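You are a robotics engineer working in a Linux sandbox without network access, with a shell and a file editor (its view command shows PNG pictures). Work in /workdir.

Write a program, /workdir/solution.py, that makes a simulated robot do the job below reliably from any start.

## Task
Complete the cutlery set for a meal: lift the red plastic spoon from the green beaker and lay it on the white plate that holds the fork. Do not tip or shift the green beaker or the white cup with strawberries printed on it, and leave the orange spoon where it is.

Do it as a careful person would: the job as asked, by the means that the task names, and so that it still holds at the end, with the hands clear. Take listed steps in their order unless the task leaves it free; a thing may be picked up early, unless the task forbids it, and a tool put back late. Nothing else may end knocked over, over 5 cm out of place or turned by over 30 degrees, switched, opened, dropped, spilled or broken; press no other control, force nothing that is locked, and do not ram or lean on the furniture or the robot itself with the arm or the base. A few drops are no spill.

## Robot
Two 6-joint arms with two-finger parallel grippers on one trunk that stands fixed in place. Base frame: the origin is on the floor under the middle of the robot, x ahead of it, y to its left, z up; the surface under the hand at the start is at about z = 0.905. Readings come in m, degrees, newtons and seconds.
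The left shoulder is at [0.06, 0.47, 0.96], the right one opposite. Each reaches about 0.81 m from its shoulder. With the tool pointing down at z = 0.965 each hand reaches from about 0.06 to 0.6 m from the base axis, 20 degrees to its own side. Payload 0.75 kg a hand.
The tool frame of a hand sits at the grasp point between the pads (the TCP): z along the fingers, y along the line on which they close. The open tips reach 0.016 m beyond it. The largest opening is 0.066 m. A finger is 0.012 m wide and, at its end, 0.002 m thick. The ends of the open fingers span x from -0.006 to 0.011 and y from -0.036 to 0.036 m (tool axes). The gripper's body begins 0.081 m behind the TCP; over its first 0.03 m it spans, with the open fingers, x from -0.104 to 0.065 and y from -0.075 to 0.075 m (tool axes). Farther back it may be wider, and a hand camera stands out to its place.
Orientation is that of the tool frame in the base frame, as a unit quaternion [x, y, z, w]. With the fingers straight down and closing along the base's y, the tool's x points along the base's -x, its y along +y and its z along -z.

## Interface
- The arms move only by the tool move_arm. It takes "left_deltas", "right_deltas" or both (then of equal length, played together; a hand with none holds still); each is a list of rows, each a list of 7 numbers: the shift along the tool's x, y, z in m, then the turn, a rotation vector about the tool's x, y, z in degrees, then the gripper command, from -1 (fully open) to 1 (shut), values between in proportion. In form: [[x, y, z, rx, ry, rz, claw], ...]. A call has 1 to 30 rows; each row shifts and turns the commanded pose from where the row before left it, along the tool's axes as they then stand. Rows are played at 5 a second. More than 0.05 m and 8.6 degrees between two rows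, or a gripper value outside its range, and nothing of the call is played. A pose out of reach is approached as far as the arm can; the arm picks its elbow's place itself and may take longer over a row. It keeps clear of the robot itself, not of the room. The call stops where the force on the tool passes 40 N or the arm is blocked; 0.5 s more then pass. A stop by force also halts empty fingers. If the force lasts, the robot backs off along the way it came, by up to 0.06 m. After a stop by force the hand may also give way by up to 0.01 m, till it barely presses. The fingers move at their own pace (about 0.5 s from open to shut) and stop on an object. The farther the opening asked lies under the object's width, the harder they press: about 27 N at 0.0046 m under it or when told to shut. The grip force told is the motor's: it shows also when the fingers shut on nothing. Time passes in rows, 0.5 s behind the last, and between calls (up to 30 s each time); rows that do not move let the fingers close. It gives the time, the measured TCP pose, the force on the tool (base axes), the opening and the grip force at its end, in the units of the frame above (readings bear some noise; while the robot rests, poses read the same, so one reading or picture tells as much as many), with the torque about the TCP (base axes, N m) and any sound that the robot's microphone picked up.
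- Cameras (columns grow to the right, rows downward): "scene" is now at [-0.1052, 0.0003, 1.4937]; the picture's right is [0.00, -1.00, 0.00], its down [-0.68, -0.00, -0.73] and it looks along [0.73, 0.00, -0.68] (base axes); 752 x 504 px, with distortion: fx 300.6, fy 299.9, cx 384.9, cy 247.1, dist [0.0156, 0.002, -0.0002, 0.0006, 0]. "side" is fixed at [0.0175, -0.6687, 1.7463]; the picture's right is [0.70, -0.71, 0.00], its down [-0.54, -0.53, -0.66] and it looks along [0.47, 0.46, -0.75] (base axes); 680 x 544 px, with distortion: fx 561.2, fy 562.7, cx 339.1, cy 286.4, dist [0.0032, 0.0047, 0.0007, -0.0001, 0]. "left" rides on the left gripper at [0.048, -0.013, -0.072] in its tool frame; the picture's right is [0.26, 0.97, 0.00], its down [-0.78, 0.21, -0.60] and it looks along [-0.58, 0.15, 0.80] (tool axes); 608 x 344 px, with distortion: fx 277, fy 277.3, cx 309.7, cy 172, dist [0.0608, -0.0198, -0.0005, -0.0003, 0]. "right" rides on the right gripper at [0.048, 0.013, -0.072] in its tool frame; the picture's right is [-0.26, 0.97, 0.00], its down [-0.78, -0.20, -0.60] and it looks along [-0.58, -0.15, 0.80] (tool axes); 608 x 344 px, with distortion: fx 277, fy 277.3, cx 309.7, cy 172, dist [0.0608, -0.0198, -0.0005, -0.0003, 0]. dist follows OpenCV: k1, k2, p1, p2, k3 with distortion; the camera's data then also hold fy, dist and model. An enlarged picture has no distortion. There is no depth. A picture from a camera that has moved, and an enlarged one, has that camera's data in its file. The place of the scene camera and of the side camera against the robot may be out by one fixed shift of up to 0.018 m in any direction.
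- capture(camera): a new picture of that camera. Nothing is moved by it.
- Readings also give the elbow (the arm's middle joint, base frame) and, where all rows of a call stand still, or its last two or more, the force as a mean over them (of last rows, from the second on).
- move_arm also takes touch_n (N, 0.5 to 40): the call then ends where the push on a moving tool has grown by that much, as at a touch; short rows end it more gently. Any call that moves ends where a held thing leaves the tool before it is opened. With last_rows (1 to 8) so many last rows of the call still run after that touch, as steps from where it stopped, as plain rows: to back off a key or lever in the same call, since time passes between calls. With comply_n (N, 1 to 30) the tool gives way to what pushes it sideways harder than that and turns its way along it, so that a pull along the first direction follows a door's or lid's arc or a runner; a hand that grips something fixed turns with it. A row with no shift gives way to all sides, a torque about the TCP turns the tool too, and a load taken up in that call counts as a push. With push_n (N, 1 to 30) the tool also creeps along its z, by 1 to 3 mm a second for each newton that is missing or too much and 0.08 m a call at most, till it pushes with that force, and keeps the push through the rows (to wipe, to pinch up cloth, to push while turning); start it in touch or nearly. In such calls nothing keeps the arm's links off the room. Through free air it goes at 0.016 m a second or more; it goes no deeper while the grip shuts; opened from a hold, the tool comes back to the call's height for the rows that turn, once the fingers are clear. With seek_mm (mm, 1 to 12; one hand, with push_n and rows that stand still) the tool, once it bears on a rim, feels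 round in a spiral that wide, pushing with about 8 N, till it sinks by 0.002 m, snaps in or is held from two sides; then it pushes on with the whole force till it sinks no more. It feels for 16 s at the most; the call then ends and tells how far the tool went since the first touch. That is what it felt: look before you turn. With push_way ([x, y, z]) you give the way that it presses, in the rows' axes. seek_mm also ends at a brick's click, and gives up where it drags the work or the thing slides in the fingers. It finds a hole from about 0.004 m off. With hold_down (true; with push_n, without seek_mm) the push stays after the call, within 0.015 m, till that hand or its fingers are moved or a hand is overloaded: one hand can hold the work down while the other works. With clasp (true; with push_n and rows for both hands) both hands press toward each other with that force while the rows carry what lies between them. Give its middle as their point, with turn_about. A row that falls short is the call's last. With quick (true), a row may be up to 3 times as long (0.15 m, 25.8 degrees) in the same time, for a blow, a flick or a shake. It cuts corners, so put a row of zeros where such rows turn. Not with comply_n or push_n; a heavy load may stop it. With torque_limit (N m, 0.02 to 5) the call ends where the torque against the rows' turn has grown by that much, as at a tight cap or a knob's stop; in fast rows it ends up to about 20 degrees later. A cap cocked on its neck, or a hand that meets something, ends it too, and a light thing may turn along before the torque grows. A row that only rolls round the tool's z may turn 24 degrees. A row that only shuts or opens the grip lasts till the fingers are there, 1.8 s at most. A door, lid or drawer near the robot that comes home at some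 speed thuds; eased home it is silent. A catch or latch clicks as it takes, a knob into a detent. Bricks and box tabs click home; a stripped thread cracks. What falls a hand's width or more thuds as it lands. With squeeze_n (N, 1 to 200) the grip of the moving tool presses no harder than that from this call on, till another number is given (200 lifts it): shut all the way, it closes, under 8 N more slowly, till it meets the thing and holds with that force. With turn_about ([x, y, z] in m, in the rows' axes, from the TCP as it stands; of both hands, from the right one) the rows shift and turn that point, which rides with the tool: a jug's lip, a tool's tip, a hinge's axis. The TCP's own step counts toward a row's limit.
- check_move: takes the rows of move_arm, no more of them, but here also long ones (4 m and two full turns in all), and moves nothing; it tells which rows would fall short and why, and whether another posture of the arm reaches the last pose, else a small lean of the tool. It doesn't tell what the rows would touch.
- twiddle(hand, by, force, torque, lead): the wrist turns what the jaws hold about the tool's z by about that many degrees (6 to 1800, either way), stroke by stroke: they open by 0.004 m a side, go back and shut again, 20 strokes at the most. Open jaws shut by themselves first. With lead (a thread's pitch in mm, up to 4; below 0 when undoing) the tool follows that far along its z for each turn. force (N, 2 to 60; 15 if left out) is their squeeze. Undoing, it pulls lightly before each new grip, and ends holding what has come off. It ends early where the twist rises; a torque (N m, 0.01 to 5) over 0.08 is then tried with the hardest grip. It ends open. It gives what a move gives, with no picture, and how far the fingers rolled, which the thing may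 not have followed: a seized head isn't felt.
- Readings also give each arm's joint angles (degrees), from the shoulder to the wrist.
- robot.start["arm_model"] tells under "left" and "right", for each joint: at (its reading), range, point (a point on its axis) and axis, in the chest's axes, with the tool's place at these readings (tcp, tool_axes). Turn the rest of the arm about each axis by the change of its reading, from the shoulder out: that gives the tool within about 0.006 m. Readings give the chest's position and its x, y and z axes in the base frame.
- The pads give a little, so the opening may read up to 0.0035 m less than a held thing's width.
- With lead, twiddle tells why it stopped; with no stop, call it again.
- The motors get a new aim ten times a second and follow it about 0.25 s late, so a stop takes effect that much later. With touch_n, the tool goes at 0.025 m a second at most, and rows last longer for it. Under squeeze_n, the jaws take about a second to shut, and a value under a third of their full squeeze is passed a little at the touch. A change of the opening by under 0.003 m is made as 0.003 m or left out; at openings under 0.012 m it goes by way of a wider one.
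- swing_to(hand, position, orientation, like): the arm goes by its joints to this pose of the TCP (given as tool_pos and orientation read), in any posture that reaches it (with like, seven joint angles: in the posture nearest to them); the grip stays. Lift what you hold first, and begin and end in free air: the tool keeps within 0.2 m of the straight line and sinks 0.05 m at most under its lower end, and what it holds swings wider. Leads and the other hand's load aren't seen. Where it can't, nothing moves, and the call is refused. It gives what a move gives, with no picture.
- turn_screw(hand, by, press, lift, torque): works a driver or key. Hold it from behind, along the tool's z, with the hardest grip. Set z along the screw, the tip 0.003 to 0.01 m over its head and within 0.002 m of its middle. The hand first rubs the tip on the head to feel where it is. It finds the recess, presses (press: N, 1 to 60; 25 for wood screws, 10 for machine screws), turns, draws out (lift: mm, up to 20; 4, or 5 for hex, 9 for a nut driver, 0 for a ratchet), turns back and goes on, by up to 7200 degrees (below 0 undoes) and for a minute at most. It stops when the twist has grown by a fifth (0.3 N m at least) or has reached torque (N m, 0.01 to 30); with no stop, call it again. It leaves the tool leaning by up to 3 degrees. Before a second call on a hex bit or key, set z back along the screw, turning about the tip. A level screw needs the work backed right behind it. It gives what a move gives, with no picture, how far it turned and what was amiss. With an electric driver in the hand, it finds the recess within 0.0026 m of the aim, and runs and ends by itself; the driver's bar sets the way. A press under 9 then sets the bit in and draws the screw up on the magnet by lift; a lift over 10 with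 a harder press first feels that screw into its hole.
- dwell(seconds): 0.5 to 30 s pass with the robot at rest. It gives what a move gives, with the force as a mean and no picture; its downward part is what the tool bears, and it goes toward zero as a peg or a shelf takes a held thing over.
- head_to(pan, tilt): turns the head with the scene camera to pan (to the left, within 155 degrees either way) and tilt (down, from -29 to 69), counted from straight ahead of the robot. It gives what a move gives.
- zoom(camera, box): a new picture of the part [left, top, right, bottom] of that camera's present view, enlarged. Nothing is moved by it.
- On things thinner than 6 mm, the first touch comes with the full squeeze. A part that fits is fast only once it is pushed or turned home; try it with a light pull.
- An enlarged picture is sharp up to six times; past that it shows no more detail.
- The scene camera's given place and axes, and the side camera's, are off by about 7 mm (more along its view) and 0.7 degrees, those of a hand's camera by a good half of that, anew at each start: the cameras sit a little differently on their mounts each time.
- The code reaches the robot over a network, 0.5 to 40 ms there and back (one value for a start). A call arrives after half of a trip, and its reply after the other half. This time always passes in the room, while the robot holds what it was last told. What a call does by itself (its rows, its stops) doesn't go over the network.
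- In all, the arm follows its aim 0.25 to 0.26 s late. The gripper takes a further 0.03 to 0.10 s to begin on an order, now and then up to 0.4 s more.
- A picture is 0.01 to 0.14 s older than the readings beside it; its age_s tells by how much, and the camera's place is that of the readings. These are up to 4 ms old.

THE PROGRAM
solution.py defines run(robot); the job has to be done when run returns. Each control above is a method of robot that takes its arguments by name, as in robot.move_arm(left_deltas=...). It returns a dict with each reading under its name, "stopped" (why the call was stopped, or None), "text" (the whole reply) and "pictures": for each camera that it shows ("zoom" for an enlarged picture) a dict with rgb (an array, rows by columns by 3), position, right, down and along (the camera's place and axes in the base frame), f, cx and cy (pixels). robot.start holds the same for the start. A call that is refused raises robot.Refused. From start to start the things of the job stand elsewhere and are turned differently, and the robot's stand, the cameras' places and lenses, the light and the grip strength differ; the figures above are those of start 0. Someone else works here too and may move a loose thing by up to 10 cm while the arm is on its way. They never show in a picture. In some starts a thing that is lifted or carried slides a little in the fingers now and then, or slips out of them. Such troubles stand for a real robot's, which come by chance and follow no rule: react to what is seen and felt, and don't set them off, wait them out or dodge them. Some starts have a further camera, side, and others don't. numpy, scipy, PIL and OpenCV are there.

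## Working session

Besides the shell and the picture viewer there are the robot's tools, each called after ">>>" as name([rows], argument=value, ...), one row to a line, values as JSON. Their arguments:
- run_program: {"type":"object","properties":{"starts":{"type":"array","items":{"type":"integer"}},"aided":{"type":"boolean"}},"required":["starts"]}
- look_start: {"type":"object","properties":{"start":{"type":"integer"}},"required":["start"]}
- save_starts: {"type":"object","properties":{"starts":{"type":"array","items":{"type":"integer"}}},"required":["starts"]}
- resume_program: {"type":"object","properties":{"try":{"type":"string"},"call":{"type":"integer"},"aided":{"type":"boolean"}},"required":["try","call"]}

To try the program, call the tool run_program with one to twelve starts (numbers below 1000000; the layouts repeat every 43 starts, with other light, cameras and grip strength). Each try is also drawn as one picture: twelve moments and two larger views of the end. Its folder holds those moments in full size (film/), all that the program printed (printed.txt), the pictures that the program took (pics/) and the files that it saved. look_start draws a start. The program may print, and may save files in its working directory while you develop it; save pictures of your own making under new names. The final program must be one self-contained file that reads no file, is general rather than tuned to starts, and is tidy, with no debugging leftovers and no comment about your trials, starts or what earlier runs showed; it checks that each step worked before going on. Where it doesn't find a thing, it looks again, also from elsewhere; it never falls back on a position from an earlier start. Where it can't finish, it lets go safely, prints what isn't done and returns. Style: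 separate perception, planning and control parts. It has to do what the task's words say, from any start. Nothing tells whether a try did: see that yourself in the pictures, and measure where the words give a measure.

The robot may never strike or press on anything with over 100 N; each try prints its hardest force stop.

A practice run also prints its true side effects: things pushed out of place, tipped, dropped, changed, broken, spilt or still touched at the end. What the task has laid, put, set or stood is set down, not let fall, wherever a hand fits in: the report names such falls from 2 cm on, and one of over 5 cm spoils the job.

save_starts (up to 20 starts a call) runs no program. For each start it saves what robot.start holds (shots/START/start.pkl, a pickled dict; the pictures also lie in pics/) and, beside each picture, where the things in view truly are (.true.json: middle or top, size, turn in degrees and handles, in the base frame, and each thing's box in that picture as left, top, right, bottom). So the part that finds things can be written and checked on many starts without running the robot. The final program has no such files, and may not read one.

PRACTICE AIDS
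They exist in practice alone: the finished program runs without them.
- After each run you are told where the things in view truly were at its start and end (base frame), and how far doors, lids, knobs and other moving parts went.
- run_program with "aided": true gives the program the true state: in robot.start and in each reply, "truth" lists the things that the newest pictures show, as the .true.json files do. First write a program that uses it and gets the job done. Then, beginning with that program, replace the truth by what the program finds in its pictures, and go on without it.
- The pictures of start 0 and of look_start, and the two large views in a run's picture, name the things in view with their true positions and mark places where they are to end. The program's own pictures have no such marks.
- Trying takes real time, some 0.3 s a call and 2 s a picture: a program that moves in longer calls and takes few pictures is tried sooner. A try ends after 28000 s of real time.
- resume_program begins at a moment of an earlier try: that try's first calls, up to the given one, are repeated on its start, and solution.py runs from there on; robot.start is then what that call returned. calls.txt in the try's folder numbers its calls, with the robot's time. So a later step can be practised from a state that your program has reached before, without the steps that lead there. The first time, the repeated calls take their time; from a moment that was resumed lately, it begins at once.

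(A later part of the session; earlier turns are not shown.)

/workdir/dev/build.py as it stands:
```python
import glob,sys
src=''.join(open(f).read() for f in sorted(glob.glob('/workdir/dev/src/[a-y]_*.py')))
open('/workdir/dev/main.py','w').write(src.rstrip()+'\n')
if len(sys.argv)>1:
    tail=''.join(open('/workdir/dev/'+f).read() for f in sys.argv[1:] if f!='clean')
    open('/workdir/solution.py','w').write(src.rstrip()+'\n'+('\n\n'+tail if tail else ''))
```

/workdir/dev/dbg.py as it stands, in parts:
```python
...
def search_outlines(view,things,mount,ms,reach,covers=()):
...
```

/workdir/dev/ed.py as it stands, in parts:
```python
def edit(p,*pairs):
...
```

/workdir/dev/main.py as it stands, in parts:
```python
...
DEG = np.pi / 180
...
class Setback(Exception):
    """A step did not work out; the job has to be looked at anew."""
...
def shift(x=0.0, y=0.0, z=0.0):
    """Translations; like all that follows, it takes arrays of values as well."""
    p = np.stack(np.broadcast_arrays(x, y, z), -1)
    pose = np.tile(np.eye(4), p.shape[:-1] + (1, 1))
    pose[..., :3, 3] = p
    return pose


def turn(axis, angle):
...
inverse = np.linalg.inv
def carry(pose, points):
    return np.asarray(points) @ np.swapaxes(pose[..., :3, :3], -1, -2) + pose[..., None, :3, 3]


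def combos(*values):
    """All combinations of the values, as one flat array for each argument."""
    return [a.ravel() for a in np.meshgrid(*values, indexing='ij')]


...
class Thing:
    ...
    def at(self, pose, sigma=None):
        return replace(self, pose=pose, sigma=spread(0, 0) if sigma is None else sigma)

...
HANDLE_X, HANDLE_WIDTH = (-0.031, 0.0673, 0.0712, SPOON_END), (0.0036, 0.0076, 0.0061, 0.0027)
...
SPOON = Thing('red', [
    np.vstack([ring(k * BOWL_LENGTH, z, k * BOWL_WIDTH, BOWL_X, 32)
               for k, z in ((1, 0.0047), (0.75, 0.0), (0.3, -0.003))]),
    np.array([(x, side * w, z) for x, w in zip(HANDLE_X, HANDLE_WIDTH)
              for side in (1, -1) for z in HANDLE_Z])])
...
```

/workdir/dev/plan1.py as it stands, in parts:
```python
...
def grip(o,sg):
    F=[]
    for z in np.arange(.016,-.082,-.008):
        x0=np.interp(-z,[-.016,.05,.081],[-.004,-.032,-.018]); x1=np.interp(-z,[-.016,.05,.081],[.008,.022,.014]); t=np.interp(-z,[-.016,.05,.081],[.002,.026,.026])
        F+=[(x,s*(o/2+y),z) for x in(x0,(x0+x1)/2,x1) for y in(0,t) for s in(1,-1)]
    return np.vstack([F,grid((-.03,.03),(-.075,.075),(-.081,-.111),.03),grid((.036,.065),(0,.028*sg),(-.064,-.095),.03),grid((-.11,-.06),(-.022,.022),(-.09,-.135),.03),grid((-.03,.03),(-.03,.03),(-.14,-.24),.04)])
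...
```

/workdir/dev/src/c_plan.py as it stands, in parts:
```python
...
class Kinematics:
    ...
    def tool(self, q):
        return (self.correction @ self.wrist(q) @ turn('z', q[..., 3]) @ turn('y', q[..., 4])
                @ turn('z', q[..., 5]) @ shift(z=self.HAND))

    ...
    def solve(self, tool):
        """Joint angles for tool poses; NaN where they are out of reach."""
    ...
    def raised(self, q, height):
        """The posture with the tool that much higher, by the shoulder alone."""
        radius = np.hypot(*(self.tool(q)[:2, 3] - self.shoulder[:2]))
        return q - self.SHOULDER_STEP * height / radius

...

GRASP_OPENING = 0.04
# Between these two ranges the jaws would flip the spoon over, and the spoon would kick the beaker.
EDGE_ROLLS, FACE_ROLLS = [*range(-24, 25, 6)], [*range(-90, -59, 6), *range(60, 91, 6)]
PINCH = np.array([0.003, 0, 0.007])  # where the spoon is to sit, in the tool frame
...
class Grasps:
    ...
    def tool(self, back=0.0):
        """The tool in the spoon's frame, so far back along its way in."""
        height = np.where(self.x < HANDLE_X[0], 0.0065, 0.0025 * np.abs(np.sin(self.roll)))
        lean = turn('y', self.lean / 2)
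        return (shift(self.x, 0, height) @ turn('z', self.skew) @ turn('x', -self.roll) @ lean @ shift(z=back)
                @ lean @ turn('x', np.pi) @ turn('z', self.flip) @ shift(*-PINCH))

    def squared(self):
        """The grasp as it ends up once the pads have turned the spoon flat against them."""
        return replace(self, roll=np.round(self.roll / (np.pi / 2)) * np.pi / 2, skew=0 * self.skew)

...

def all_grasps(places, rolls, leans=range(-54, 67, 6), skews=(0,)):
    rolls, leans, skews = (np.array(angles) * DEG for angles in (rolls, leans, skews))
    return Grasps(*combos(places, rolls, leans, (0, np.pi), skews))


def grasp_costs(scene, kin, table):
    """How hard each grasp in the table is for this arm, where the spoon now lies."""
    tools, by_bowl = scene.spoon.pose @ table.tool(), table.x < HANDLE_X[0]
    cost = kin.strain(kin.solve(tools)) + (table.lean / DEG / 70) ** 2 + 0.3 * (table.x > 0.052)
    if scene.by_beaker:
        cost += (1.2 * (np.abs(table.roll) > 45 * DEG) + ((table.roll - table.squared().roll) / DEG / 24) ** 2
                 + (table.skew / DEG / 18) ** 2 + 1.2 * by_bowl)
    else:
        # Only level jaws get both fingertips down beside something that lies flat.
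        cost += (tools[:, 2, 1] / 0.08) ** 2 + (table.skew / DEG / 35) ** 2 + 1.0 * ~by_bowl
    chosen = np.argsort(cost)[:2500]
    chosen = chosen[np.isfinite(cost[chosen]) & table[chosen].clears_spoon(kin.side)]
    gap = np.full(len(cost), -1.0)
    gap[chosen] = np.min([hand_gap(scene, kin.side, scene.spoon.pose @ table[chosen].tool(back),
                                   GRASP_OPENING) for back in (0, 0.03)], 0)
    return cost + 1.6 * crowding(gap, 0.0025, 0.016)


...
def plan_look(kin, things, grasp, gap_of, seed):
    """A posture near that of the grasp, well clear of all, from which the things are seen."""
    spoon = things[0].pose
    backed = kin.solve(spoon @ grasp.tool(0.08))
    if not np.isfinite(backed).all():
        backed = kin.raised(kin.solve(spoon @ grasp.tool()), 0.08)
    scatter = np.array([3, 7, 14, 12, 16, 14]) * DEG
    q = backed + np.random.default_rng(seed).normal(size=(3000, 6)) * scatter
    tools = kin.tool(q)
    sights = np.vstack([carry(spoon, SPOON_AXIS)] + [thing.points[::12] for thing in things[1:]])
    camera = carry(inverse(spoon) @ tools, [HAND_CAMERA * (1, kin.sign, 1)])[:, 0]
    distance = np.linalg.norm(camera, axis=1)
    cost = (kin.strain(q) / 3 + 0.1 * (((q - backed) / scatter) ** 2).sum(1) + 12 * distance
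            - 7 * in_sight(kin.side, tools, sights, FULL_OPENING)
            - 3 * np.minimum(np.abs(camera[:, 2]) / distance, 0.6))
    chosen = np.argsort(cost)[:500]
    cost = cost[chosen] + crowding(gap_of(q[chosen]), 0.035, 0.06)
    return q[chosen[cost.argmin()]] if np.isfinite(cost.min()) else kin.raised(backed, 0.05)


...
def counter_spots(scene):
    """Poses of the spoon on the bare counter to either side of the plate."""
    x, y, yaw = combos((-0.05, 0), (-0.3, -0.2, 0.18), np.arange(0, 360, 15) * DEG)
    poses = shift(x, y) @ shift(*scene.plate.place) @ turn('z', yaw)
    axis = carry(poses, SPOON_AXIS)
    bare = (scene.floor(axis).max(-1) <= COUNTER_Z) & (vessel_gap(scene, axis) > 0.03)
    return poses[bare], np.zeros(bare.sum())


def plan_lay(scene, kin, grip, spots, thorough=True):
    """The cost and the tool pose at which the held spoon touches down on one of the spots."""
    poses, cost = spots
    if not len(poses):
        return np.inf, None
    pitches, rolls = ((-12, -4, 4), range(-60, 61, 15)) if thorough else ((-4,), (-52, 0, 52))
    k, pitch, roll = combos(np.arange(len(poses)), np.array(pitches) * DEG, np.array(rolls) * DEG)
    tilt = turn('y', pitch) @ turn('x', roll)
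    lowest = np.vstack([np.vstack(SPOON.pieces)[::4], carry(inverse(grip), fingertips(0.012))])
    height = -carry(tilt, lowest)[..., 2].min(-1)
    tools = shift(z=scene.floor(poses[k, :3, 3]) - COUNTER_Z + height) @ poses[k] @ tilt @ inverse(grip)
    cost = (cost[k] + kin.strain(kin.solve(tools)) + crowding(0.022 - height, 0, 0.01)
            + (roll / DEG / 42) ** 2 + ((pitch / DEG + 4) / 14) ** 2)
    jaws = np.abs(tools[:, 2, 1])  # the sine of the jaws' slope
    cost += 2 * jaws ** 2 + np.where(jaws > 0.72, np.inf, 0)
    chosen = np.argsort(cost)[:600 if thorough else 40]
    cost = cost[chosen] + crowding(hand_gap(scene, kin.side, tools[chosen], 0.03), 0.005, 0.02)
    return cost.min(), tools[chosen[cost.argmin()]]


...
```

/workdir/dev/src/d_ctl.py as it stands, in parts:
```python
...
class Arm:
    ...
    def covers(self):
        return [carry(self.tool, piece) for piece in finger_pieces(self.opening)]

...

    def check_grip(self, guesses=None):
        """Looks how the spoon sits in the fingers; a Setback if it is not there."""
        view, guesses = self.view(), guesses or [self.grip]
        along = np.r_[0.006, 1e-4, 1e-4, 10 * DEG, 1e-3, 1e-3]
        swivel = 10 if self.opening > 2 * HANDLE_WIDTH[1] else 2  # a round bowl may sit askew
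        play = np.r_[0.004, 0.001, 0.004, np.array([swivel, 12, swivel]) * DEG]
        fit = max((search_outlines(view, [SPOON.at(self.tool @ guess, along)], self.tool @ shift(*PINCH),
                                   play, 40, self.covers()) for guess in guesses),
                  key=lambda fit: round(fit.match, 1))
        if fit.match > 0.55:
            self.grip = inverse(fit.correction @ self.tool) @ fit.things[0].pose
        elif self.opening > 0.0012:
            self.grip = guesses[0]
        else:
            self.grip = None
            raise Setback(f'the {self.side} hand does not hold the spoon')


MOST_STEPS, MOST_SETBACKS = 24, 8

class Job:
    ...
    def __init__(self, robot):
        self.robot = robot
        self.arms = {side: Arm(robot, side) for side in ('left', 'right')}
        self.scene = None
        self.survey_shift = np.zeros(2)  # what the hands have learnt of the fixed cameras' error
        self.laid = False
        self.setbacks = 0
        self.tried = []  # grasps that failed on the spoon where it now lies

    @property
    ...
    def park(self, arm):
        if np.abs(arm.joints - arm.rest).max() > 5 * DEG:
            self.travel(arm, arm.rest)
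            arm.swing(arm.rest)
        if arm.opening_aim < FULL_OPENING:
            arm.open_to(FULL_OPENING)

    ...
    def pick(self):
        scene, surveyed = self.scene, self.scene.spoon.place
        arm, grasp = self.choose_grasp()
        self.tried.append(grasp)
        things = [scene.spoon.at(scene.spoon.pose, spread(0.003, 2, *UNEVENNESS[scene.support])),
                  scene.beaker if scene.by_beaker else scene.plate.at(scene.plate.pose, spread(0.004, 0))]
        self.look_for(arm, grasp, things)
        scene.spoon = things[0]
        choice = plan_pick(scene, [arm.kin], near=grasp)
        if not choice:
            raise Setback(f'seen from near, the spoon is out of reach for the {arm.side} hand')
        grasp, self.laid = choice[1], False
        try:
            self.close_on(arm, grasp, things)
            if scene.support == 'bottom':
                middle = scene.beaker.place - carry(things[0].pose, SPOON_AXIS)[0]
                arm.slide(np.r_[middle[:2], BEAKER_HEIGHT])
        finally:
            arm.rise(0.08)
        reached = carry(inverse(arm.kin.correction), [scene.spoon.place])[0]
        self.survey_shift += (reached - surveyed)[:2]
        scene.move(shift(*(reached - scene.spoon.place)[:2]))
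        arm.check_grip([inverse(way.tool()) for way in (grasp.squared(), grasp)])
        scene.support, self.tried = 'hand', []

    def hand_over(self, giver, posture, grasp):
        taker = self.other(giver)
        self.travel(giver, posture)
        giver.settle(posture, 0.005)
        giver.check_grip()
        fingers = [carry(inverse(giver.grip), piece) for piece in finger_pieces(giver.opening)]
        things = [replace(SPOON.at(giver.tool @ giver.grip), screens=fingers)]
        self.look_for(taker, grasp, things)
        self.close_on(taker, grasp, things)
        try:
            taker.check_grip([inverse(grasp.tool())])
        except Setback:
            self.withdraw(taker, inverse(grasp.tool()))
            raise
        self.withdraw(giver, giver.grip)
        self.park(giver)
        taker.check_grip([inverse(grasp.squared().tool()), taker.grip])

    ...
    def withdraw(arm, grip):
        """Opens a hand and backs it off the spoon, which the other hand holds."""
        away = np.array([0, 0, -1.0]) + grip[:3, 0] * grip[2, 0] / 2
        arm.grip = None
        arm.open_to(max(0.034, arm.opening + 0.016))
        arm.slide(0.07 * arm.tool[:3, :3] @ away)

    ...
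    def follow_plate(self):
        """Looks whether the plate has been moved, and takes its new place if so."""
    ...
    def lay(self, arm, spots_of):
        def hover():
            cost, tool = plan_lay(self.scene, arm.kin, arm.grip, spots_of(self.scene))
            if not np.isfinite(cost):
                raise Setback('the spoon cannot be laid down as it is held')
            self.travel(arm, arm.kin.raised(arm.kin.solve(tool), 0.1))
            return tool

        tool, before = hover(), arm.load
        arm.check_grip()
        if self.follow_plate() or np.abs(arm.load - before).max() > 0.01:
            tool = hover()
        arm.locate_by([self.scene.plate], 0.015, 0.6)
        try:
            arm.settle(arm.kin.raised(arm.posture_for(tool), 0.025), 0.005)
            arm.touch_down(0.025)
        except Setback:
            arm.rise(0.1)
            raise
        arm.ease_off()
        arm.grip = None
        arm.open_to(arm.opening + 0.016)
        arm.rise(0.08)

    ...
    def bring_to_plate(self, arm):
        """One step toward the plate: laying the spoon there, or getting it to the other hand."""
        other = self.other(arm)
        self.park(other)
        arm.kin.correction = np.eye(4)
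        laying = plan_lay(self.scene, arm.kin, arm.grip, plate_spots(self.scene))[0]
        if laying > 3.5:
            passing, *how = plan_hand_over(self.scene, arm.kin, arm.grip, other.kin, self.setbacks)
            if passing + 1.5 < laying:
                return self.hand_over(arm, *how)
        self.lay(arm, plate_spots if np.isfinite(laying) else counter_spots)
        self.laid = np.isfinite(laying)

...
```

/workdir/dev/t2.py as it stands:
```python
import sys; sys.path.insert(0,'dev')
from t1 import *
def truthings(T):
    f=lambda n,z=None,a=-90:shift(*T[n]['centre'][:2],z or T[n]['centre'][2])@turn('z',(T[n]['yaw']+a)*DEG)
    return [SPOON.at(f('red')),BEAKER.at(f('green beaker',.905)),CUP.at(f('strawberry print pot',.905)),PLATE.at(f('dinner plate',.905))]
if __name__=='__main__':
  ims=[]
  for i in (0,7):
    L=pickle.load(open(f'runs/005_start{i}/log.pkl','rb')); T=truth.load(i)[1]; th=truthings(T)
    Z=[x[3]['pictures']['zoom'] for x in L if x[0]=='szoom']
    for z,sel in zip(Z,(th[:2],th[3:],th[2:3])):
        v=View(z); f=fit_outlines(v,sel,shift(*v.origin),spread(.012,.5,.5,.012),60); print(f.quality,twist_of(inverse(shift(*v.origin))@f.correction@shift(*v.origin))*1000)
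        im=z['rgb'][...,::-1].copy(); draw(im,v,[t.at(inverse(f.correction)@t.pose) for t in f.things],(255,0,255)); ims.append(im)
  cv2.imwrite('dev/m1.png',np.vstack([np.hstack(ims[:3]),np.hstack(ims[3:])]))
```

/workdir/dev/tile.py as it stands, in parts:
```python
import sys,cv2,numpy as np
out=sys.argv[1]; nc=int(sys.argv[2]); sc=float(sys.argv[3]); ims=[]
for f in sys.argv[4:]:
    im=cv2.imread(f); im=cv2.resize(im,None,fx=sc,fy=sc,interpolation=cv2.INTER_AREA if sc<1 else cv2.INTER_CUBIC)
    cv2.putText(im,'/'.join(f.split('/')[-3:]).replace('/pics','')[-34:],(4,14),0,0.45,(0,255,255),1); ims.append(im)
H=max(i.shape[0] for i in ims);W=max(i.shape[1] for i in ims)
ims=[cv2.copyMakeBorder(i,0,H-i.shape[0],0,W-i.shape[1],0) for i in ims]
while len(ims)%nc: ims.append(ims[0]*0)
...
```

```bash
cd /workdir && grep -v "settle" runs/013_start57/notes.txt | cut -c1-150 | head -70; echo; grep -v "settle" runs/013_start46/notes.txt | cut -c1-150; grep shut runs/013_*/notes.txt | cut -c1-120
```

```text
[5 4s] survey rim spoon[531.4 -79.4 993. ] beaker[500.9 -58.5] cup[ 462.2 -225. ] plate[540.4 137.9]
[7 13s]   fit01 r99 q [100.  95.] [141, 65] d [-4.2 17.1 -5.5] [-1.4  0.7  1.1]
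[7 13s] TAKE right x30 roll-18 lean-42 flip0 skew0 cam [3.  3.6 4. ]
[10 17s]   fit02 r45 q [100. 100.] [131, 33] d [-1.9  0.7 -5.2] [ 0.2 -0.6 -0. ]
[15 22s]   fit03 r27 q [ 99. 100.] [99, 24] d [-0.7 -0.2  0.3] [ 0. -0. -0.]
[21 28s]   fit04 r21 q [ 98. 100.] [89, 22] d [-0.4 -0.   0. ] [ 0.  0. -0.]
[26 38s] shut r first 0.0032 4.4s opening 2.4 force 31.2
[28 40s]   fit05 r40 q [7.] [30] d [ 0.8 -0.   0.1] [-0.   3.2  0. ]
[28 40s]   fit06 r40 q [3.] [29] d [ 0.6 -0.   0. ] [ 0.   2.6 -0. ]
[28 40s] check_grip r opening 2.4 pinch[30. -0.  0.] roll0 lean-42 skew-0
[31 54s]   fit07 r40 q [13.] [31] d [ 0.5 -0.3 -0.2] [ 0.5  2.6 -0.5]
[31 54s] check_grip r opening 2.4 pinch[30. -0.  0.] roll0 lean-42 skew-0
[34 63s]   fit08 r99 q [40.] [30] d [ 0.1 -3.2  0.4] [0.7 0.5 1.4]
[39 76s]   fit09 r40 q [7.] [30] d [0.5 0.  0.1] [ 0.   2.2 -0. ]
[39 76s] check_grip r opening 2.4 pinch[30. -0.  0.] roll0 lean-42 skew-0
[42 85s]   fit10 r99 q [35.] [31] d [-1.  -6.7  0.3] [1.  0.1 1. ]
[48 99s]   fit11 r40 q [7.] [30] d [0.5 0.  0. ] [ 0.   1.9 -0. ]
[48 99s] check_grip r opening 2.4 pinch[30. -0.  0.] roll0 lean-42 skew-0
[51 111s]   fit12 r99 q [47.] [30] d [ 1.7 -5.9  2.3] [1.1 0.9 1.7]
[56 126s]   fit13 r40 q [7.] [30] d [0.4 0.1 0.2] [-0.1  1.9  0.2]
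[56 126s] check_grip r opening 2.4 pinch[30. -0.  0.] roll0 lean-42 skew-0
[59 135s]   fit14 r99 q [42.] [31] d [-5.8 -7.7  0. ] [ 1.3 -0.4  1.2]
[65 148s]   fit15 r40 q [6.] [31] d [0.4 0.  0. ] [ 0.   1.7 -0. ]
[65 148s] check_grip r opening 2.4 pinch[30. -0.  0.] roll0 lean-42 skew-0
[67 154s]   fit16 r99 q [35.] [31] d [-6.1 -6.6 -1. ] [ 1.  -0.6  0.8]
[71 165s]   fit17 r40 q [6.] [31] d [0.4 0.  0. ] [ 0.   1.6 -0. ]
[71 165s] check_grip r opening 2.4 pinch[30. -0.  0.] roll0 lean-42 skew-0
[74 173s]   fit18 r99 q [39.] [31] d [-2.2 -8.1  2.8] [1.7 0.4 1.2]
[79 186s]   fit19 r40 q [7.] [30] d [ 0.5 -0.   0. ] [-0.  2.  0.]
[79 186s] check_grip r opening 2.4 pinch[30. -0.  0.] roll0 lean-42 skew-0
[82 195s]   fit20 r99 q [35.] [31] d [ 1.9 -6.   1.4] [1.1 0.5 1.6]
[88 209s]   fit21 r40 q [10.] [30] d [0.2 0.4 1.3] [-0.3 -0.7  0.3]
[88 209s] check_grip r opening 2.4 pinch[30. -0.  0.] roll0 lean-42 skew-0
[91 218s]   fit22 r99 q [42.] [31] d [  0.7 -10.2   3.3] [1.7 0.7 1.7]
[96 232s]   fit23 r40 q [37.] [27] d [-1.6  1.3  2. ] [-0.9 -7.8  1.6]
[96 232s] check_grip r opening 2.2 pinch[30. -0.  0.] roll0 lean-42 skew-0
[99 242s]   fit24 r99 q [52.] [31] d [ 0.  -8.   3.9] [2.2 1.2 2.1]
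[99 242s] SETBACK in lay the spoon cannot be laid down as it is held
[99 242s] lay done
[99 242s] SETBACK in lay the spoon cannot be laid down as it is held
[99 242s] lay done
[102 252s] END

[5 4s] survey rim spoon[489.4  25.2 992.9] beaker[454.5  10.6] cup[ 610.2 -304.2] plate[554.8 207.2]
[7 12s]   fit01 r99 q [100.  99.] [147, 72] d [-6.2  7.1 -0.3] [-1.4 -0.7 -3.2]
[7 12s] TAKE left x30 roll24 lean-24 flip1 skew0 cam [-2.4  0.6  2. ]
[10 15s]   fit02 r45 q [100. 100.] [54, 8] d [ 0.1 -7.9 -1.8] [ 0.5 -0.2 -0.4]
[12 16s]   fit03 r27 q [100. 100.] [64, 21] d [-0.4 -0.5 -0.2] [ 0.  -0.1 -0.2]
[17 22s]   fit04 r21 q [100. 100.] [74, 34] d [ 0.1 -0.1  0.2] [ 0.1  0.  -0.1]
[20 29s] shut l first 0.0126 4.1s opening 11.5 force 30.8
[22 31s]   fit05 r40 q [100.] [30] d [ 0.2  0.1 -1.6] [-0.3  1.  -0.6]
[22 31s]   fit06 r40 q [100.] [32] d [-0.4  0.3 -2.2] [-0.3  0.2 -0.5]
[22 31s] check_grip l opening 11.5 pinch[27.5  0.1  1.4] roll-1 lean-23 skew-1
[24 34s]   fit07 r40 q [46.] [26] d [ 0.4 -0.2  0.6] [0.1 1.5 0.2]
[24 34s] check_grip l opening 2.9 pinch[27.5  0.1  1.4] roll-1 lean-23 skew-1
[27 34s]   fit08 r99 q [100.] [48] d [ 3.1  0.3 -1.2] [ 0.2  1.4 -0.5]
[34 41s] touch_down l None read z 0.9414 corrected [581.8 183.1 940.3]
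[36 43s] ease_off z 0.9422
[38 46s] lay done
[46 54s] survey floor spoon[558.6 187.3 913.4] beaker[451.6   2.9] cup[ 605.2 -313.3] plate[551.4 199.1]
[46 54s] END
runs/013_start43/notes.txt:[17 27s] shut r first 0.0128 4.2s opening 11.8 force 29.6
runs/013_start43/notes.txt:[35 60s] shut l first 0.015 4.0s opening 14.0 force 33.1
runs/013_start46/notes.txt:[20 29s] shut l first 0.0126 4.1s opening 11.5 force 30.8
runs/013_start48/notes.txt:[21 30s] shut r first 0.0032 4.3s opening 2.5 force 27.9
runs/013_start48/notes.txt:[37 58s] shut l first 0.0146 3.9s opening 13.9 force 28.3
runs/013_start51/notes.txt:[17 28s] shut l first 0.003 4.9s opening 2.2 force 33.4
runs/013_start57/notes.txt:[26 38s] shut r first 0.0032 4.4s opening 2.4 force 31.2
runs/013_start62/notes.txt:[19 27s] shut r first 0.0252 3.1s opening 24.2 force 31.4
runs/013_start62/notes.txt:[40 58s] shut l first 0.0148 3.9s opening 13.8 force 32.7
runs/013_start63/notes.txt:[17 24s] shut r first 0.0252 3.7s opening 24.3 force 32.0
runs/013_start63/notes.txt:[36 54s] shut l first 0.0149 3.9s opening 13.9 force 33.0
runs/013_start72/notes.txt:[18 33s] shut l first 0.0031 4.9s opening 2.4 force 33.2
runs/013_start73/notes.txt:[17 24s] shut l first 0.0138 4.0s opening 13.0 force 31.8
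runs/013_start84/notes.txt:[19 28s] shut r first 0.0032 4.3s opening 2.5 force 32.8
runs/013_start84/notes.txt:[36 60s] shut l first 0.0148 4.2s opening 13.9 force 33.5
```

View /workdir/runs/013_start46/film.png

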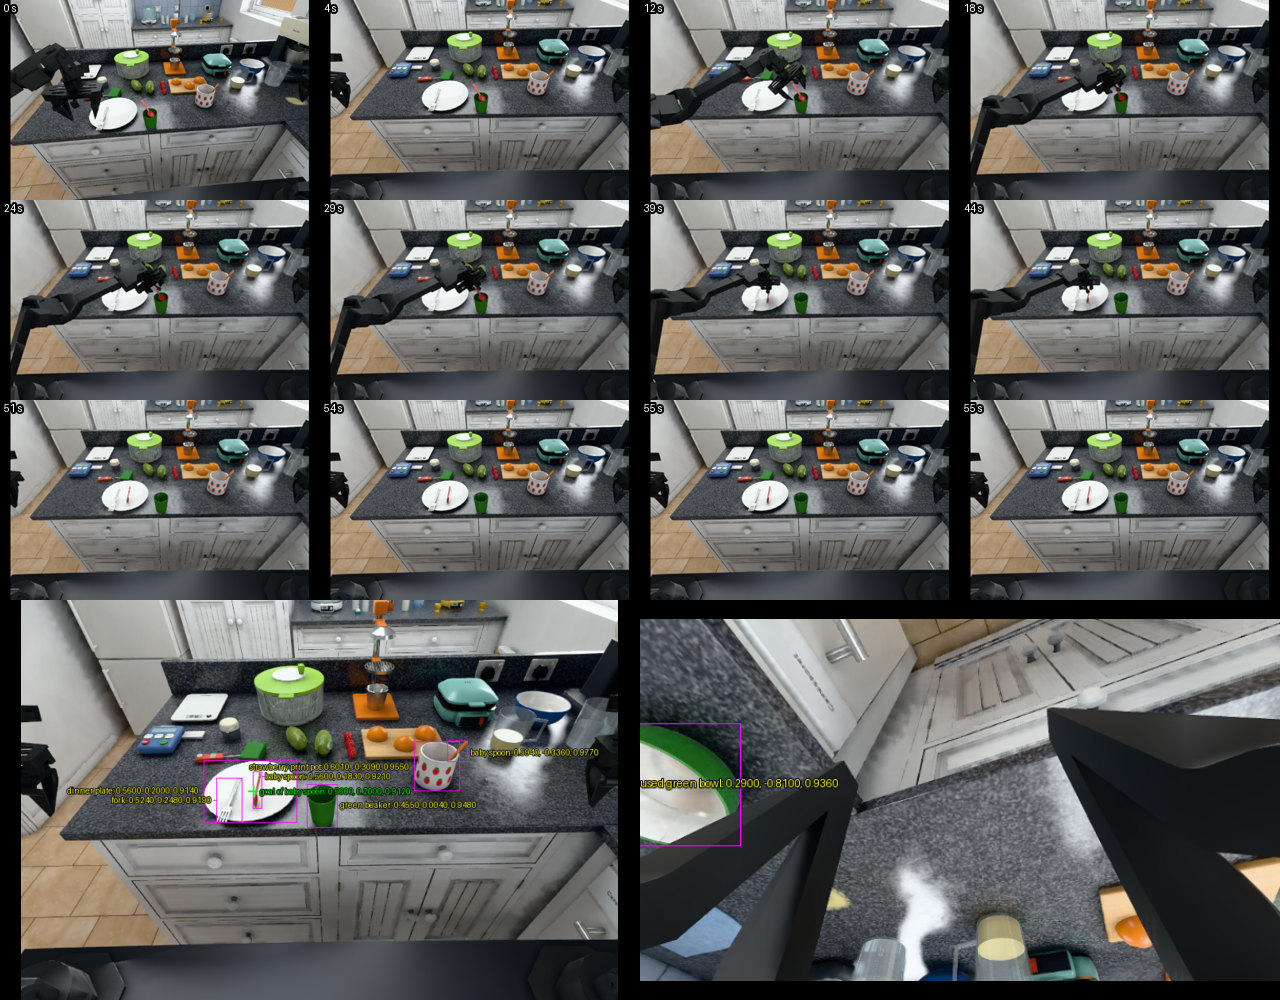

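```bash
cd /workdir && grep -h "TAKE\|shut\|check_grip" runs/013_start{84,48,72,51,73,43}/notes.txt | cut -c1-120; python3 dev/tile.py dev/m1.png 3 0.7 runs/013_start57/fit0{4,5,7,8}.jpg runs/013_start46/fit0{4,5,7,8}.jpg runs/013_start84/fit05.jpg
```

```text
[7 13s] TAKE right x30 roll-60 lean-24 flip1 skew0 cam [-3. -0.  0.]
[19 28s] shut r first 0.0032 4.3s opening 2.5 force 32.8
[21 30s] check_grip r opening 2.3 pinch[30.  -0.   2.5] roll-90 lean-24 skew-0
[24 40s] check_grip r opening 2.3 pinch[29.4 -3.1  1.6] roll-85 lean-17 skew-1
[27 49s] TAKE left x60 roll0 lean18 flip0 skew0 cam [ 1.8 -2.4 -2. ]
[36 60s] shut l first 0.0148 4.2s opening 13.9 force 33.5
[37 60s] check_grip l opening 13.9 pinch[58.7 -0.  -0.1] roll-3 lean18 skew0
[43 72s] check_grip l opening 13.9 pinch[60.8 -0.7  1.6] roll-4 lean20 skew0
[45 76s] check_grip l opening 13.5 pinch[56.3  0.6 -1.6] roll-4 lean18 skew-1
[7 11s] TAKE right x12 roll-84 lean-6 flip1 skew0 cam [-4.2  0.6 -8. ]
[21 30s] shut r first 0.0032 4.3s opening 2.5 force 27.9
[23 32s] check_grip r opening 2.5 pinch[11.5 -2.7  1.3] roll-77 lean2 skew-2
[25 40s] check_grip r opening 2.5 pinch[11.1 -3.9  1. ] roll-78 lean2 skew-1
[27 46s] TAKE left x60 roll0 lean27 flip0 skew0 cam [-0.6 -3.6 -4. ]
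[37 58s] shut l first 0.0146 3.9s opening 13.9 force 28.3
[38 58s] check_grip l opening 13.9 pinch[60.   0.2 -1.4] roll-2 lean26 skew-0
[44 69s] check_grip l opening 13.9 pinch[59.3  0.3 -1.5] roll-2 lean26 skew0
[46 75s] check_grip l opening 13.9 pinch[61.4  0.3 -1.8] roll-6 lean28 skew-0
[8 18s] TAKE left x40 roll78 lean-18 flip1 skew0 cam [1.2 1.2 2. ]
[18 33s] shut l first 0.0031 4.9s opening 2.4 force 33.2
[20 36s] check_grip l opening 2.4 pinch[40.  -0.   2.5] roll-90 lean-18 skew-0
[23 47s] check_grip l opening 2.4 pinch[39.5  5.   0.9] roll81 lean-14 skew1
[7 14s] TAKE left x20 roll-78 lean-6 flip0 skew0 cam [-0.  -1.8  6. ]
[17 28s] shut l first 0.003 4.9s opening 2.2 force 33.4
[19 31s] check_grip l opening 2.2 pinch[20.1 -2.5  1.6] roll89 lean-8 skew-0
[21 37s] check_grip l opening 2.2 pinch[20.5 -4.3  1.2] roll-83 lean-8 skew-0
[7 12s] TAKE left x50 roll24 lean24 flip0 skew0 cam [ 3.  -0.6  0. ]
[17 24s] shut l first 0.0138 4.0s opening 13.0 force 31.8
[19 26s] check_grip l opening 13.0 pinch[50.   0.4  2.4] roll14 lean24 skew1
[21 31s] check_grip l opening 13.0 pinch[51.1  0.6  4.1] roll18 lean22 skew0
[8 16s] TAKE right x30 roll0 lean-42 flip0 skew0 cam [-1.2 -3.  -4. ]
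[17 27s] shut r first 0.0128 4.2s opening 11.8 force 29.6
[19 29s] check_grip r opening 11.8 pinch[29.9 -0.2 -0.7] roll-0 lean-44 skew0
[22 41s] check_grip r opening 11.8 pinch[29.7 -0.5 -1.4] roll0 lean-43 skew0
[24 47s] TAKE left x60 roll0 lean27 flip0 skew0 cam [ 3.  -0.6  0. ]
[35 60s] shut l first 0.015 4.0s opening 14.0 force 33.1
[36 60s] check_grip l opening 14.0 pinch[60.9 -0.1  0.3] roll3 lean27 skew0
[42 72s] check_grip l opening 14.0 pinch[58.5  0.4 -1.5] roll4 lean27 skew-0
[44 76s] check_grip l opening 14.0 pinch[58.9  0.3 -1.9] roll4 lean27 skew-0
```

View /workdir/dev/m1.png

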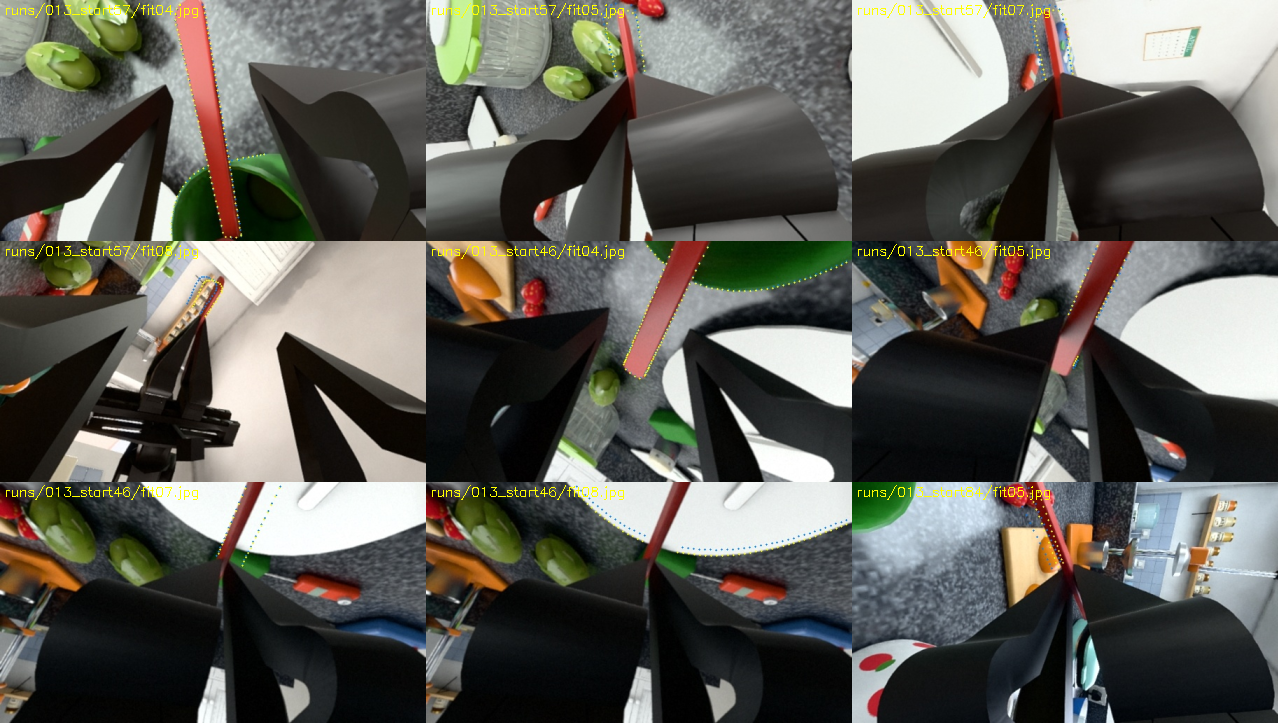

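```bash
cd /workdir && cat > /tmp/e1.py <<'EOF'
import sys; sys.path.insert(0,'dev'); from ed import edit
edit('c_plan.py',
('''def all_grasps(''','''def seatings(grip, opening):
    """How the spoon may sit in jaws that are shut to this opening, the likeliest way first.

    The pads centre it and square it up; a thin handle may also topple between them.
    """
    along = carry(inverse(grip), [PINCH])[0, 0]
    x, _, z = carry(grip, [(along, 0, 0)])[0]
    square = shift(x, 0, z) @ turn('y', np.arctan2(-grip[2, 0], grip[0, 0]))
    roll = np.arctan2(*(inverse(square) @ grip)[[2, 1], 1])
    rolls = sorted(np.array((90, 270) if opening < FACE_OPENING else (0, 180)) * DEG,
                   key=lambda angle: -np.cos(angle - roll))
    nearer, farther = square @ turn('x', np.array(rolls)) @ shift(-along)
    return [nearer, grip if np.cos(rolls[0] - roll) > 0.7 else farther]


def all_grasps('''),
('''GRASP_OPENING = 0.04
''','''GRASP_OPENING = 0.04
EMPTY_OPENING, FACE_OPENING = 0.0012, 0.0055  # shut jaws hold nothing, or the handle's faces, under these
'''),
('''    """Poses of the spoon on the bare counter to either side of the plate."""
    x, y, yaw = combos((-0.05, 0), (-0.3, -0.2, 0.18), np.arange(0, 360, 15) * DEG)
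''','''    """Poses of the spoon on the bare counter to either side of the plate, the nearer the better."""
    x, y, yaw = combos((-0.05, 0), np.arange(-0.6, 0.21, 0.05), np.arange(0, 360, 15) * DEG)
'''),
('''    return poses[bare], np.zeros(bare.sum())''','''    return poses[bare], 4 * np.abs(y[bare])'''),
('''    pitches, rolls = ((-12, -4, 4), range(-60, 61, 15)) if thorough else ((-4,), (-52, 0, 52))
    k, pitch, roll = combos(np.arange(len(poses)), np.array(pitches) * DEG, np.array(rolls) * DEG)
    tilt = turn('y', pitch) @ turn('x', roll)
''','''    tilts = ((-12, -4, 4), range(-60, 61, 15), (0, 180)) if thorough else ((-4,), (-52, 0, 52), (0,))
    k, pitch, roll, over = combos(np.arange(len(poses)), *(np.array(angles) * DEG for angles in tilts))
    tilt = turn('y', pitch) @ turn('x', roll + over)
'''),
('''            + (roll / DEG / 42) ** 2 + ((pitch / DEG + 4) / 14) ** 2)''','''            + (roll / DEG / 42) ** 2 + ((pitch / DEG + 4) / 14) ** 2 + 8 * (over > 0))'''),
('''((table.roll - table.squared().roll) / DEG / 24) ** 2
                 + (table.skew''','''((table.roll - table.squared().roll) / DEG / 21) ** 2
                 + (table.skew'''),
)
edit('d_ctl.py',
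(('''    def check_grip(self''','''MOST_STEPS, MOST_SETBACKS'''),'''    def check_grip(self, expected=None):
        """Looks how the spoon sits in the fingers; a Setback if it is not there."""
        view, guesses = self.view(), seatings(self.grip if expected is None else expected, self.opening)
        along = np.r_[0.006, 1e-4, 1e-4, 10 * DEG, 1e-3, 1e-3]
        swivel = 10 if self.opening > 2 * HANDLE_WIDTH[1] else 2  # a round bowl may sit askew
        play = np.r_[0.004, 0.001, 0.004, np.array([swivel, 12, swivel]) * DEG]
        fit, rival = (search_outlines(view, [SPOON.at(self.tool @ guess, along)], self.tool @ shift(*PINCH),
                                      play, 40, self.covers()) for guess in guesses)
        fit = rival if rival.match > fit.match + 0.1 else fit
        if fit.match > 0.55:
            self.grip = inverse(fit.correction @ self.tool) @ fit.things[0].pose
        elif self.opening > EMPTY_OPENING:
            self.grip = guesses[0]
        else:
            self.grip = None
            raise Setback(f'the {self.side} hand does not hold the spoon')


'''),
("arm.check_grip([inverse(way.tool()) for way in (grasp.squared(), grasp)])","arm.check_grip(inverse(grasp.tool()))"),
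("taker.check_grip([inverse(grasp.tool())])","taker.check_grip(inverse(grasp.tool()))"),
("taker.check_grip([inverse(grasp.squared().tool()), taker.grip])","taker.check_grip()"),
)
EOF
cat dev/ed.py; python3 /tmp/e1.py && python3 dev/build.py dbg.py && sed -n '/def check_grip/,/^class Job/p' dev/src/d_ctl.py; cat dev/t4.py
```

```text
def edit(p,*pairs):
    p='/workdir/dev/src/'+p; s=open(p).read()
    for a,b in pairs:
        if isinstance(a,tuple):
            i=s.index(a[0]); j=s.index(a[1],i) if a[1] else len(s); s=s[:i]+b+s[j:]
        else:
            assert a in s,(p,a); s=s.replace(a,b)
    open(p,'w').write(s)
    def check_grip(self, expected=None):
        """Looks how the spoon sits in the fingers; a Setback if it is not there."""
        view, guesses = self.view(), seatings(self.grip if expected is None else expected, self.opening)
        along = np.r_[0.006, 1e-4, 1e-4, 10 * DEG, 1e-3, 1e-3]
        swivel = 10 if self.opening > 2 * HANDLE_WIDTH[1] else 2  # a round bowl may sit askew
        play = np.r_[0.004, 0.001, 0.004, np.array([swivel, 12, swivel]) * DEG]
        fit, rival = (search_outlines(view, [SPOON.at(self.tool @ guess, along)], self.tool @ shift(*PINCH),
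                                      play, 40, self.covers()) for guess in guesses)
        fit = rival if rival.match > fit.match + 0.1 else fit
        if fit.match > 0.55:
            self.grip = inverse(fit.correction @ self.tool) @ fit.things[0].pose
        elif self.opening > EMPTY_OPENING:
            self.grip = guesses[0]
        else:
            self.grip = None
            raise Setback(f'the {self.side} hand does not hold the spoon')


MOST_STEPS, MOST_SETBACKS = 24, 8


class Job:
import sys; sys.path.insert(0,'dev')
from t2 import *
np.set_printoptions(precision=0)
def tscene(i):
    T=truth.load(i)[1]; s,b,c,p=truthings(T); p=p.at(shift(*p.place)@turn('z',(T['fork']['yaw']-90)*DEG))
    return Scene(p,carry(inverse(p.pose),[T['fork']['centre']])[0,1],b,c,s,'rim')
K={s:Kinematics(s) for s in('left','right')}
def gs(g): return f"x{g.x*1000:4.0f} r{g.roll/DEG:4.0f} a{g.lean/DEG:4.0f} f{g.flip>1:d} s{g.skew/DEG:.0f}"
if __name__=='__main__':
  for i in map(int,sys.argv[1:]) if sys.argv[1:] else range(43):
    sc=tscene(i); t=time.time(); out=f'{i:2d} '
    k,g=plan_pick(sc,K.values()); T=sc.spoon.pose@g.tool(); q=k.solve(T); out+=f"{k.side[0]} {gs(g)} el{q[2]/DEG:3.0f} gap{hand_gap(sc,k.side,T,.04)*1000:3.0f} {time.time()-t:.0f}s"
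    for n in range(3):
        grip=inverse(g.squared().tool())
        c,T=plan_lay(sc,k,grip,plate_spots(sc)); out+=f" lay{c:4.1f}"; o=K['left' if k.side=='right' else 'right']
        h,give,g=plan_hand_over(sc,k,grip,o,0) if c>3.5 else (np.inf,0,0)
        if c>3.5: out+=f" h{h:.1f}"
        if c<=h+1.5: out+=f" el{k.solve(T)[2]/DEG:.0f} yaw{yaw(T@grip):.0f} roll{np.degrees(np.arcsin((T@grip)[2,1])):.0f} at{((T@grip)[:2,3]-sc.plate.place[:2])*1000}"; break
        gap=box_distance(carry(grip@g.tool(),points_of(hand_boxes(o.side,.04))),hand_boxes(k.side,.012)); out+=f" >{o.side[0]} {gs(g)} gap{gap*1000:.0f} q{give/DEG} {o.solve(k.tool(give)@grip@g.tool())/DEG} at{(k.tool(give)@grip)[:3,3]*100}"; k=o
    print(out,f'{time.time()-t:.0f}s',flush=True)
```

```bash
cd /workdir && cat > /tmp/e2.py <<'EOF'
import sys; sys.path.insert(0,'dev'); from ed import edit
edit('c_plan.py',
('''        backed = kin.raised(kin.solve(spoon @ grasp.tool()), 0.08)
''','''        backed = kin.raised(kin.solve(spoon @ grasp.tool()), 0.08)
    if not np.isfinite(backed).all():
        raise Setback(f'the spoon is out of reach for the {kin.side} hand')
'''))
edit('d_ctl.py',
('''            raise Setback(f'the {self.side} hand does not hold the spoon')

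''','''            raise Setback(f'the {self.side} hand does not hold the spoon')

    def slippage(self):
        """Looks how far any part of the spoon has moved in the fingers."""
        before = SPOON.at(self.grip).points
        self.check_grip()
        return np.linalg.norm(SPOON.at(self.grip).points - before, axis=1).max()

'''),
('''        giver.check_grip()
        fingers =''','''        if giver.slippage() > 0.019:
            return
        self.failed_passes += 1
        fingers ='''),
('''        self.withdraw(giver, giver.grip)
        self.park(giver)
''','''        self.failed_passes = 0
        self.withdraw(giver, giver.grip)
        self.park(giver)
'''),
('''        tool, before = hover(), arm.load
        arm.check_grip()
        if self.follow_plate() or np.abs(arm.load - before).max() > 0.01:
''','''        tool, slipped = hover(), arm.slippage() > 0.012
        if self.follow_plate() or slipped:
'''),
('''        self.setbacks = 0
''','''        self.setbacks = 0
        self.failed_passes = 0  # hand-overs that failed with the spoon held as it now is
'''),
("scene.support, self.tried = 'hand', []","scene.support, self.tried, self.failed_passes = 'hand', [], 0"),
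("        if laying > 3.5:\n","        if laying > 3.5 and self.failed_passes < 3:\n"),
('''        """One step toward the plate: laying the spoon there, or getting it to the other hand."""''',
'''        """Lays the spoon there, passes it to the other hand, or sets it down to take it anew."""'''),
)
EOF
python3 /tmp/e2.py && python3 dev/build.py dbg.py && nproc && (seq 0 42 | xargs -P 4 -n 11 python3 dev/t4.py | sort -n | sed 's/ q\[.*at\[[^]]*\] lay/ lay/' | cut -c1-150)
```

```text
2
 0 r x  30 r   0 a -42 f0 s0 el 57 gap 12 3s lay inf h1.2 >l x  60 r   0 a  27 f0 s0 gap15 lay 0.2 el72 yaw179 roll-0 at[ -0. -15.] 8s
 1 r x  50 r -78 a   0 f0 s0 el 85 gap 17 2s lay inf h0.9 >l x -12 r   0 a -27 f0 s0 gap31 lay 0.4 el56 yaw-1 roll0 at[ -0. -15.] 6s
 2 l x  50 r   0 a  18 f0 s0 el 54 gap 47 2s lay 0.2 el74 yaw179 roll-0 at[ -0. -15.] 2s
 3 l x  30 r  24 a -24 f1 s0 el 50 gap 21 2s lay 0.2 el65 yaw-1 roll-0 at[ -0. -15.] 2s
 4 r x  50 r   0 a  42 f0 s0 el 78 gap 44 5s lay inf h0.7 >l x  -4 r   0 a -27 f0 s0 gap36 lay 0.4 el81 yaw-1 roll0 at[ -0. -15.] 9s
 5 r x  12 r -84 a  -6 f1 s0 el 44 gap  5 2s lay inf h0.6 >l x  60 r   0 a  27 f0 s0 gap22 lay 0.2 el75 yaw179 roll-0 at[ -0. -15.] 6s
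 6 r x  50 r  -6 a  54 f0 s0 el 50 gap 21 3s lay inf h0.4 >l x   4 r   0 a -18 f0 s0 gap30 lay 0.4 el69 yaw-1 roll0 at[ -0. -15.] 8s
 7 l x  50 r  -6 a  24 f0 s0 el 52 gap 46 3s lay 0.2 el80 yaw179 roll0 at[ -0. -15.] 3s
 8 l x  20 r -78 a  -6 f0 s0 el 72 gap 10 2s lay 3.8 h8.4 el53 yaw-171 roll-60 at[ -1. -30.] 6s
 9 r x  50 r   0 a  42 f0 s0 el100 gap 45 5s lay inf h0.7 >l x  -4 r   0 a -27 f0 s0 gap36 lay 0.4 el53 yaw-1 roll0 at[ -0. -15.] 9s
10 l x  50 r -18 a  42 f0 s0 el 48 gap 45 1s lay 0.4 el96 yaw179 roll0 at[ -0. -15.] 1s
11 r x  20 r  78 a -18 f1 s0 el 53 gap  9 1s lay inf h0.5 >l x  60 r   0 a  27 f0 s0 gap23 lay 0.2 el60 yaw179 roll-0 at[ -0. -15.] 5s
12 r x  50 r -12 a  42 f0 s0 el 66 gap 15 4s lay inf h0.7 >l x  -4 r   0 a -27 f0 s0 gap36 lay 0.4 el66 yaw-1 roll0 at[ -0. -15.] 8s
13 r x  50 r   0 a  42 f0 s0 el 75 gap 45 3s lay inf h0.6 >l x  -4 r   0 a -27 f0 s0 gap36 lay 0.4 el53 yaw-1 roll0 at[ -0. -15.] 8s
14 l x -46 r   0 a -39 f1 s-6 el 37 gap  4 3s lay 0.5 el82 yaw-1 roll0 at[ -0. -15.] 3s
15 r x  50 r   0 a  42 f0 s0 el 99 gap 22 7s lay inf h0.7 >l x  -4 r   0 a -27 f0 s0 gap36 lay 0.4 el81 yaw-1 roll0 at[ -0. -15.] 11s
16 l x  58 r  -6 a  42 f0 s0 el 45 gap 52 2s lay 0.3 el88 yaw179 roll0 at[ -0. -15.] 2s
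17 r x  40 r   0 a  42 f0 s0 el100 gap 17 6s lay 7.2 h0.7 >l x -12 r   0 a -27 f0 s0 gap34 lay 0.3 el72 yaw-1 roll0 at[ -0. -15.] 11s
18 l x  30 r  66 a   0 f1 s0 el 54 gap 21 4s lay 3.3 el49 yaw-1 roll60 at[ -0. -15.] 4s
19 r x -40 r   0 a -54 f1 s12 el 47 gap  4 1s lay inf h0.4 >l x  60 r   0 a  27 f0 s0 gap58 lay 0.2 el60 yaw179 roll-0 at[ -0. -15.] 5s
20 r x -40 r   0 a -54 f1 s0 el 53 gap  4 0s lay inf h1.5 >l x  60 r   0 a  45 f0 s0 gap80 lay 0.8 el49 yaw179 roll0 at[ -0. -15.] 4s
21 r x  50 r -78 a -12 f0 s0 el 59 gap 16 1s lay inf h1.2 >l x -12 r   0 a -27 f0 s0 gap21 lay 0.4 el56 yaw-1 roll0 at[ -0. -15.] 3s
22 r x  50 r -78 a   0 f0 s0 el 91 gap 17 4s lay inf h0.9 >l x -12 r -10 a -18 f1 s0 gap23 lay 0.2 el54 yaw-1 roll0 at[ -0. -15.] 8s
23 r x  20 r -78 a  -6 f0 s0 el 50 gap 11 1s lay inf h0.9 >l x  60 r   0 a  27 f0 s0 gap21 lay 0.2 el85 yaw179 roll-0 at[ -0. -15.] 5s
24 r x -40 r   0 a -51 f1 s0 el 51 gap  4 1s lay inf h0.1 >l x  60 r   0 a  18 f0 s0 gap34 lay 0.2 el65 yaw179 roll-0 at[ -0. -15.] 5s
25 r x  50 r   0 a  36 f1 s0 el 78 gap 45 7s lay inf h1.2 >l x -12 r   0 a -27 f0 s0 gap31 lay 0.4 el56 yaw-1 roll0 at[ -0. -15.] 12s
26 r x  50 r   0 a  42 f0 s0 el 75 gap 44 5s lay inf h1.2 >l x -12 r   0 a -27 f0 s0 gap44 lay 0.5 el49 yaw-1 roll0 at[ -0. -15.] 9s
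27 l x  50 r  12 a  42 f0 s0 el 53 gap 45 1s lay 0.4 el74 yaw179 roll0 at[ -0. -15.] 2s
28 l x  50 r   0 a  24 f0 s0 el 51 gap 46 2s lay 0.2 el80 yaw179 roll0 at[ -0. -15.] 2s
29 l x  40 r  78 a -18 f1 s0 el 80 gap 15 5s lay 3.2 el70 yaw-1 roll60 at[ -1. -30.] 6s
30 l x  50 r  24 a  24 f0 s0 el 50 gap 45 3s lay 0.2 el80 yaw179 roll0 at[ -0. -15.] 3s
31 r x -40 r   0 a -48 f1 s0 el 51 gap  5 1s lay 6.7 h0.2 >l x  60 r   0 a  18 f0 s0 gap27 lay 0.2 el65 yaw179 roll-0 at[ -0. -15.] 5s
32 r x  50 r   0 a  36 f1 s0 el 93 gap 45 5s lay inf h0.9 >l x -12 r   0 a -27 f0 s0 gap31 lay 0.3 el83 yaw-1 roll0 at[ -0. -15.] 7s
33 r x  50 r -78 a   0 f0 s0 el 99 gap 17 6s lay inf h0.7 >l x -12 r   0 a -18 f1 s0 gap25 lay 0.2 el54 yaw-1 roll0 at[ -0. -15.] 10s
34 r x  30 r -78 a  12 f1 s0 el 44 gap 16 3s lay17.6 h0.4 >l x -12 r   0 a -18 f1 s0 gap24 lay 0.2 el60 yaw-1 roll0 at[ -0. -15.] 7s
35 l x  40 r   0 a  30 f0 s0 el 56 gap 36 3s lay 0.2 el73 yaw179 roll0 at[ -0. -15.] 3s
36 r x  50 r   0 a  42 f0 s0 el 76 gap 25 2s lay inf h0.5 >l x  -4 r   0 a -27 f0 s0 gap36 lay 0.4 el53 yaw-1 roll0 at[ -0. -15.] 6s
37 l x  50 r   6 a  36 f0 s0 el 53 gap 45 1s lay 0.2 el91 yaw179 roll0 at[ -0. -15.] 2s
38 r x  20 r -66 a -18 f1 s0 el 56 gap 10 2s lay inf h0.6 >l x  60 r   0 a  27 f0 s0 gap23 lay 0.2 el60 yaw179 roll-0 at[ -0. -15.] 6s
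39 l x  40 r   0 a  24 f0 s0 el 55 gap 37 2s lay 0.2 el77 yaw179 roll0 at[ -0. -15.] 2s
40 l x  50 r  24 a  42 f0 s0 el 44 gap 44 3s lay 0.4 el96 yaw179 roll0 at[ -0. -15.] 3s
41 r x  30 r -24 a -42 f0 s0 el 41 gap  6 3s lay inf h1.1 >l x  60 r   0 a  27 f0 s0 gap15 lay 0.2 el72 yaw179 roll-0 at[ -0. -15.] 8s
42 r x  20 r   0 a -42 f0 s0 el 50 gap 10 3s lay inf h0.5 >l x  60 r   0 a  27 f0 s0 gap21 lay 0.2 el75 yaw179 roll-0 at[ -0. -15.] 7s
```

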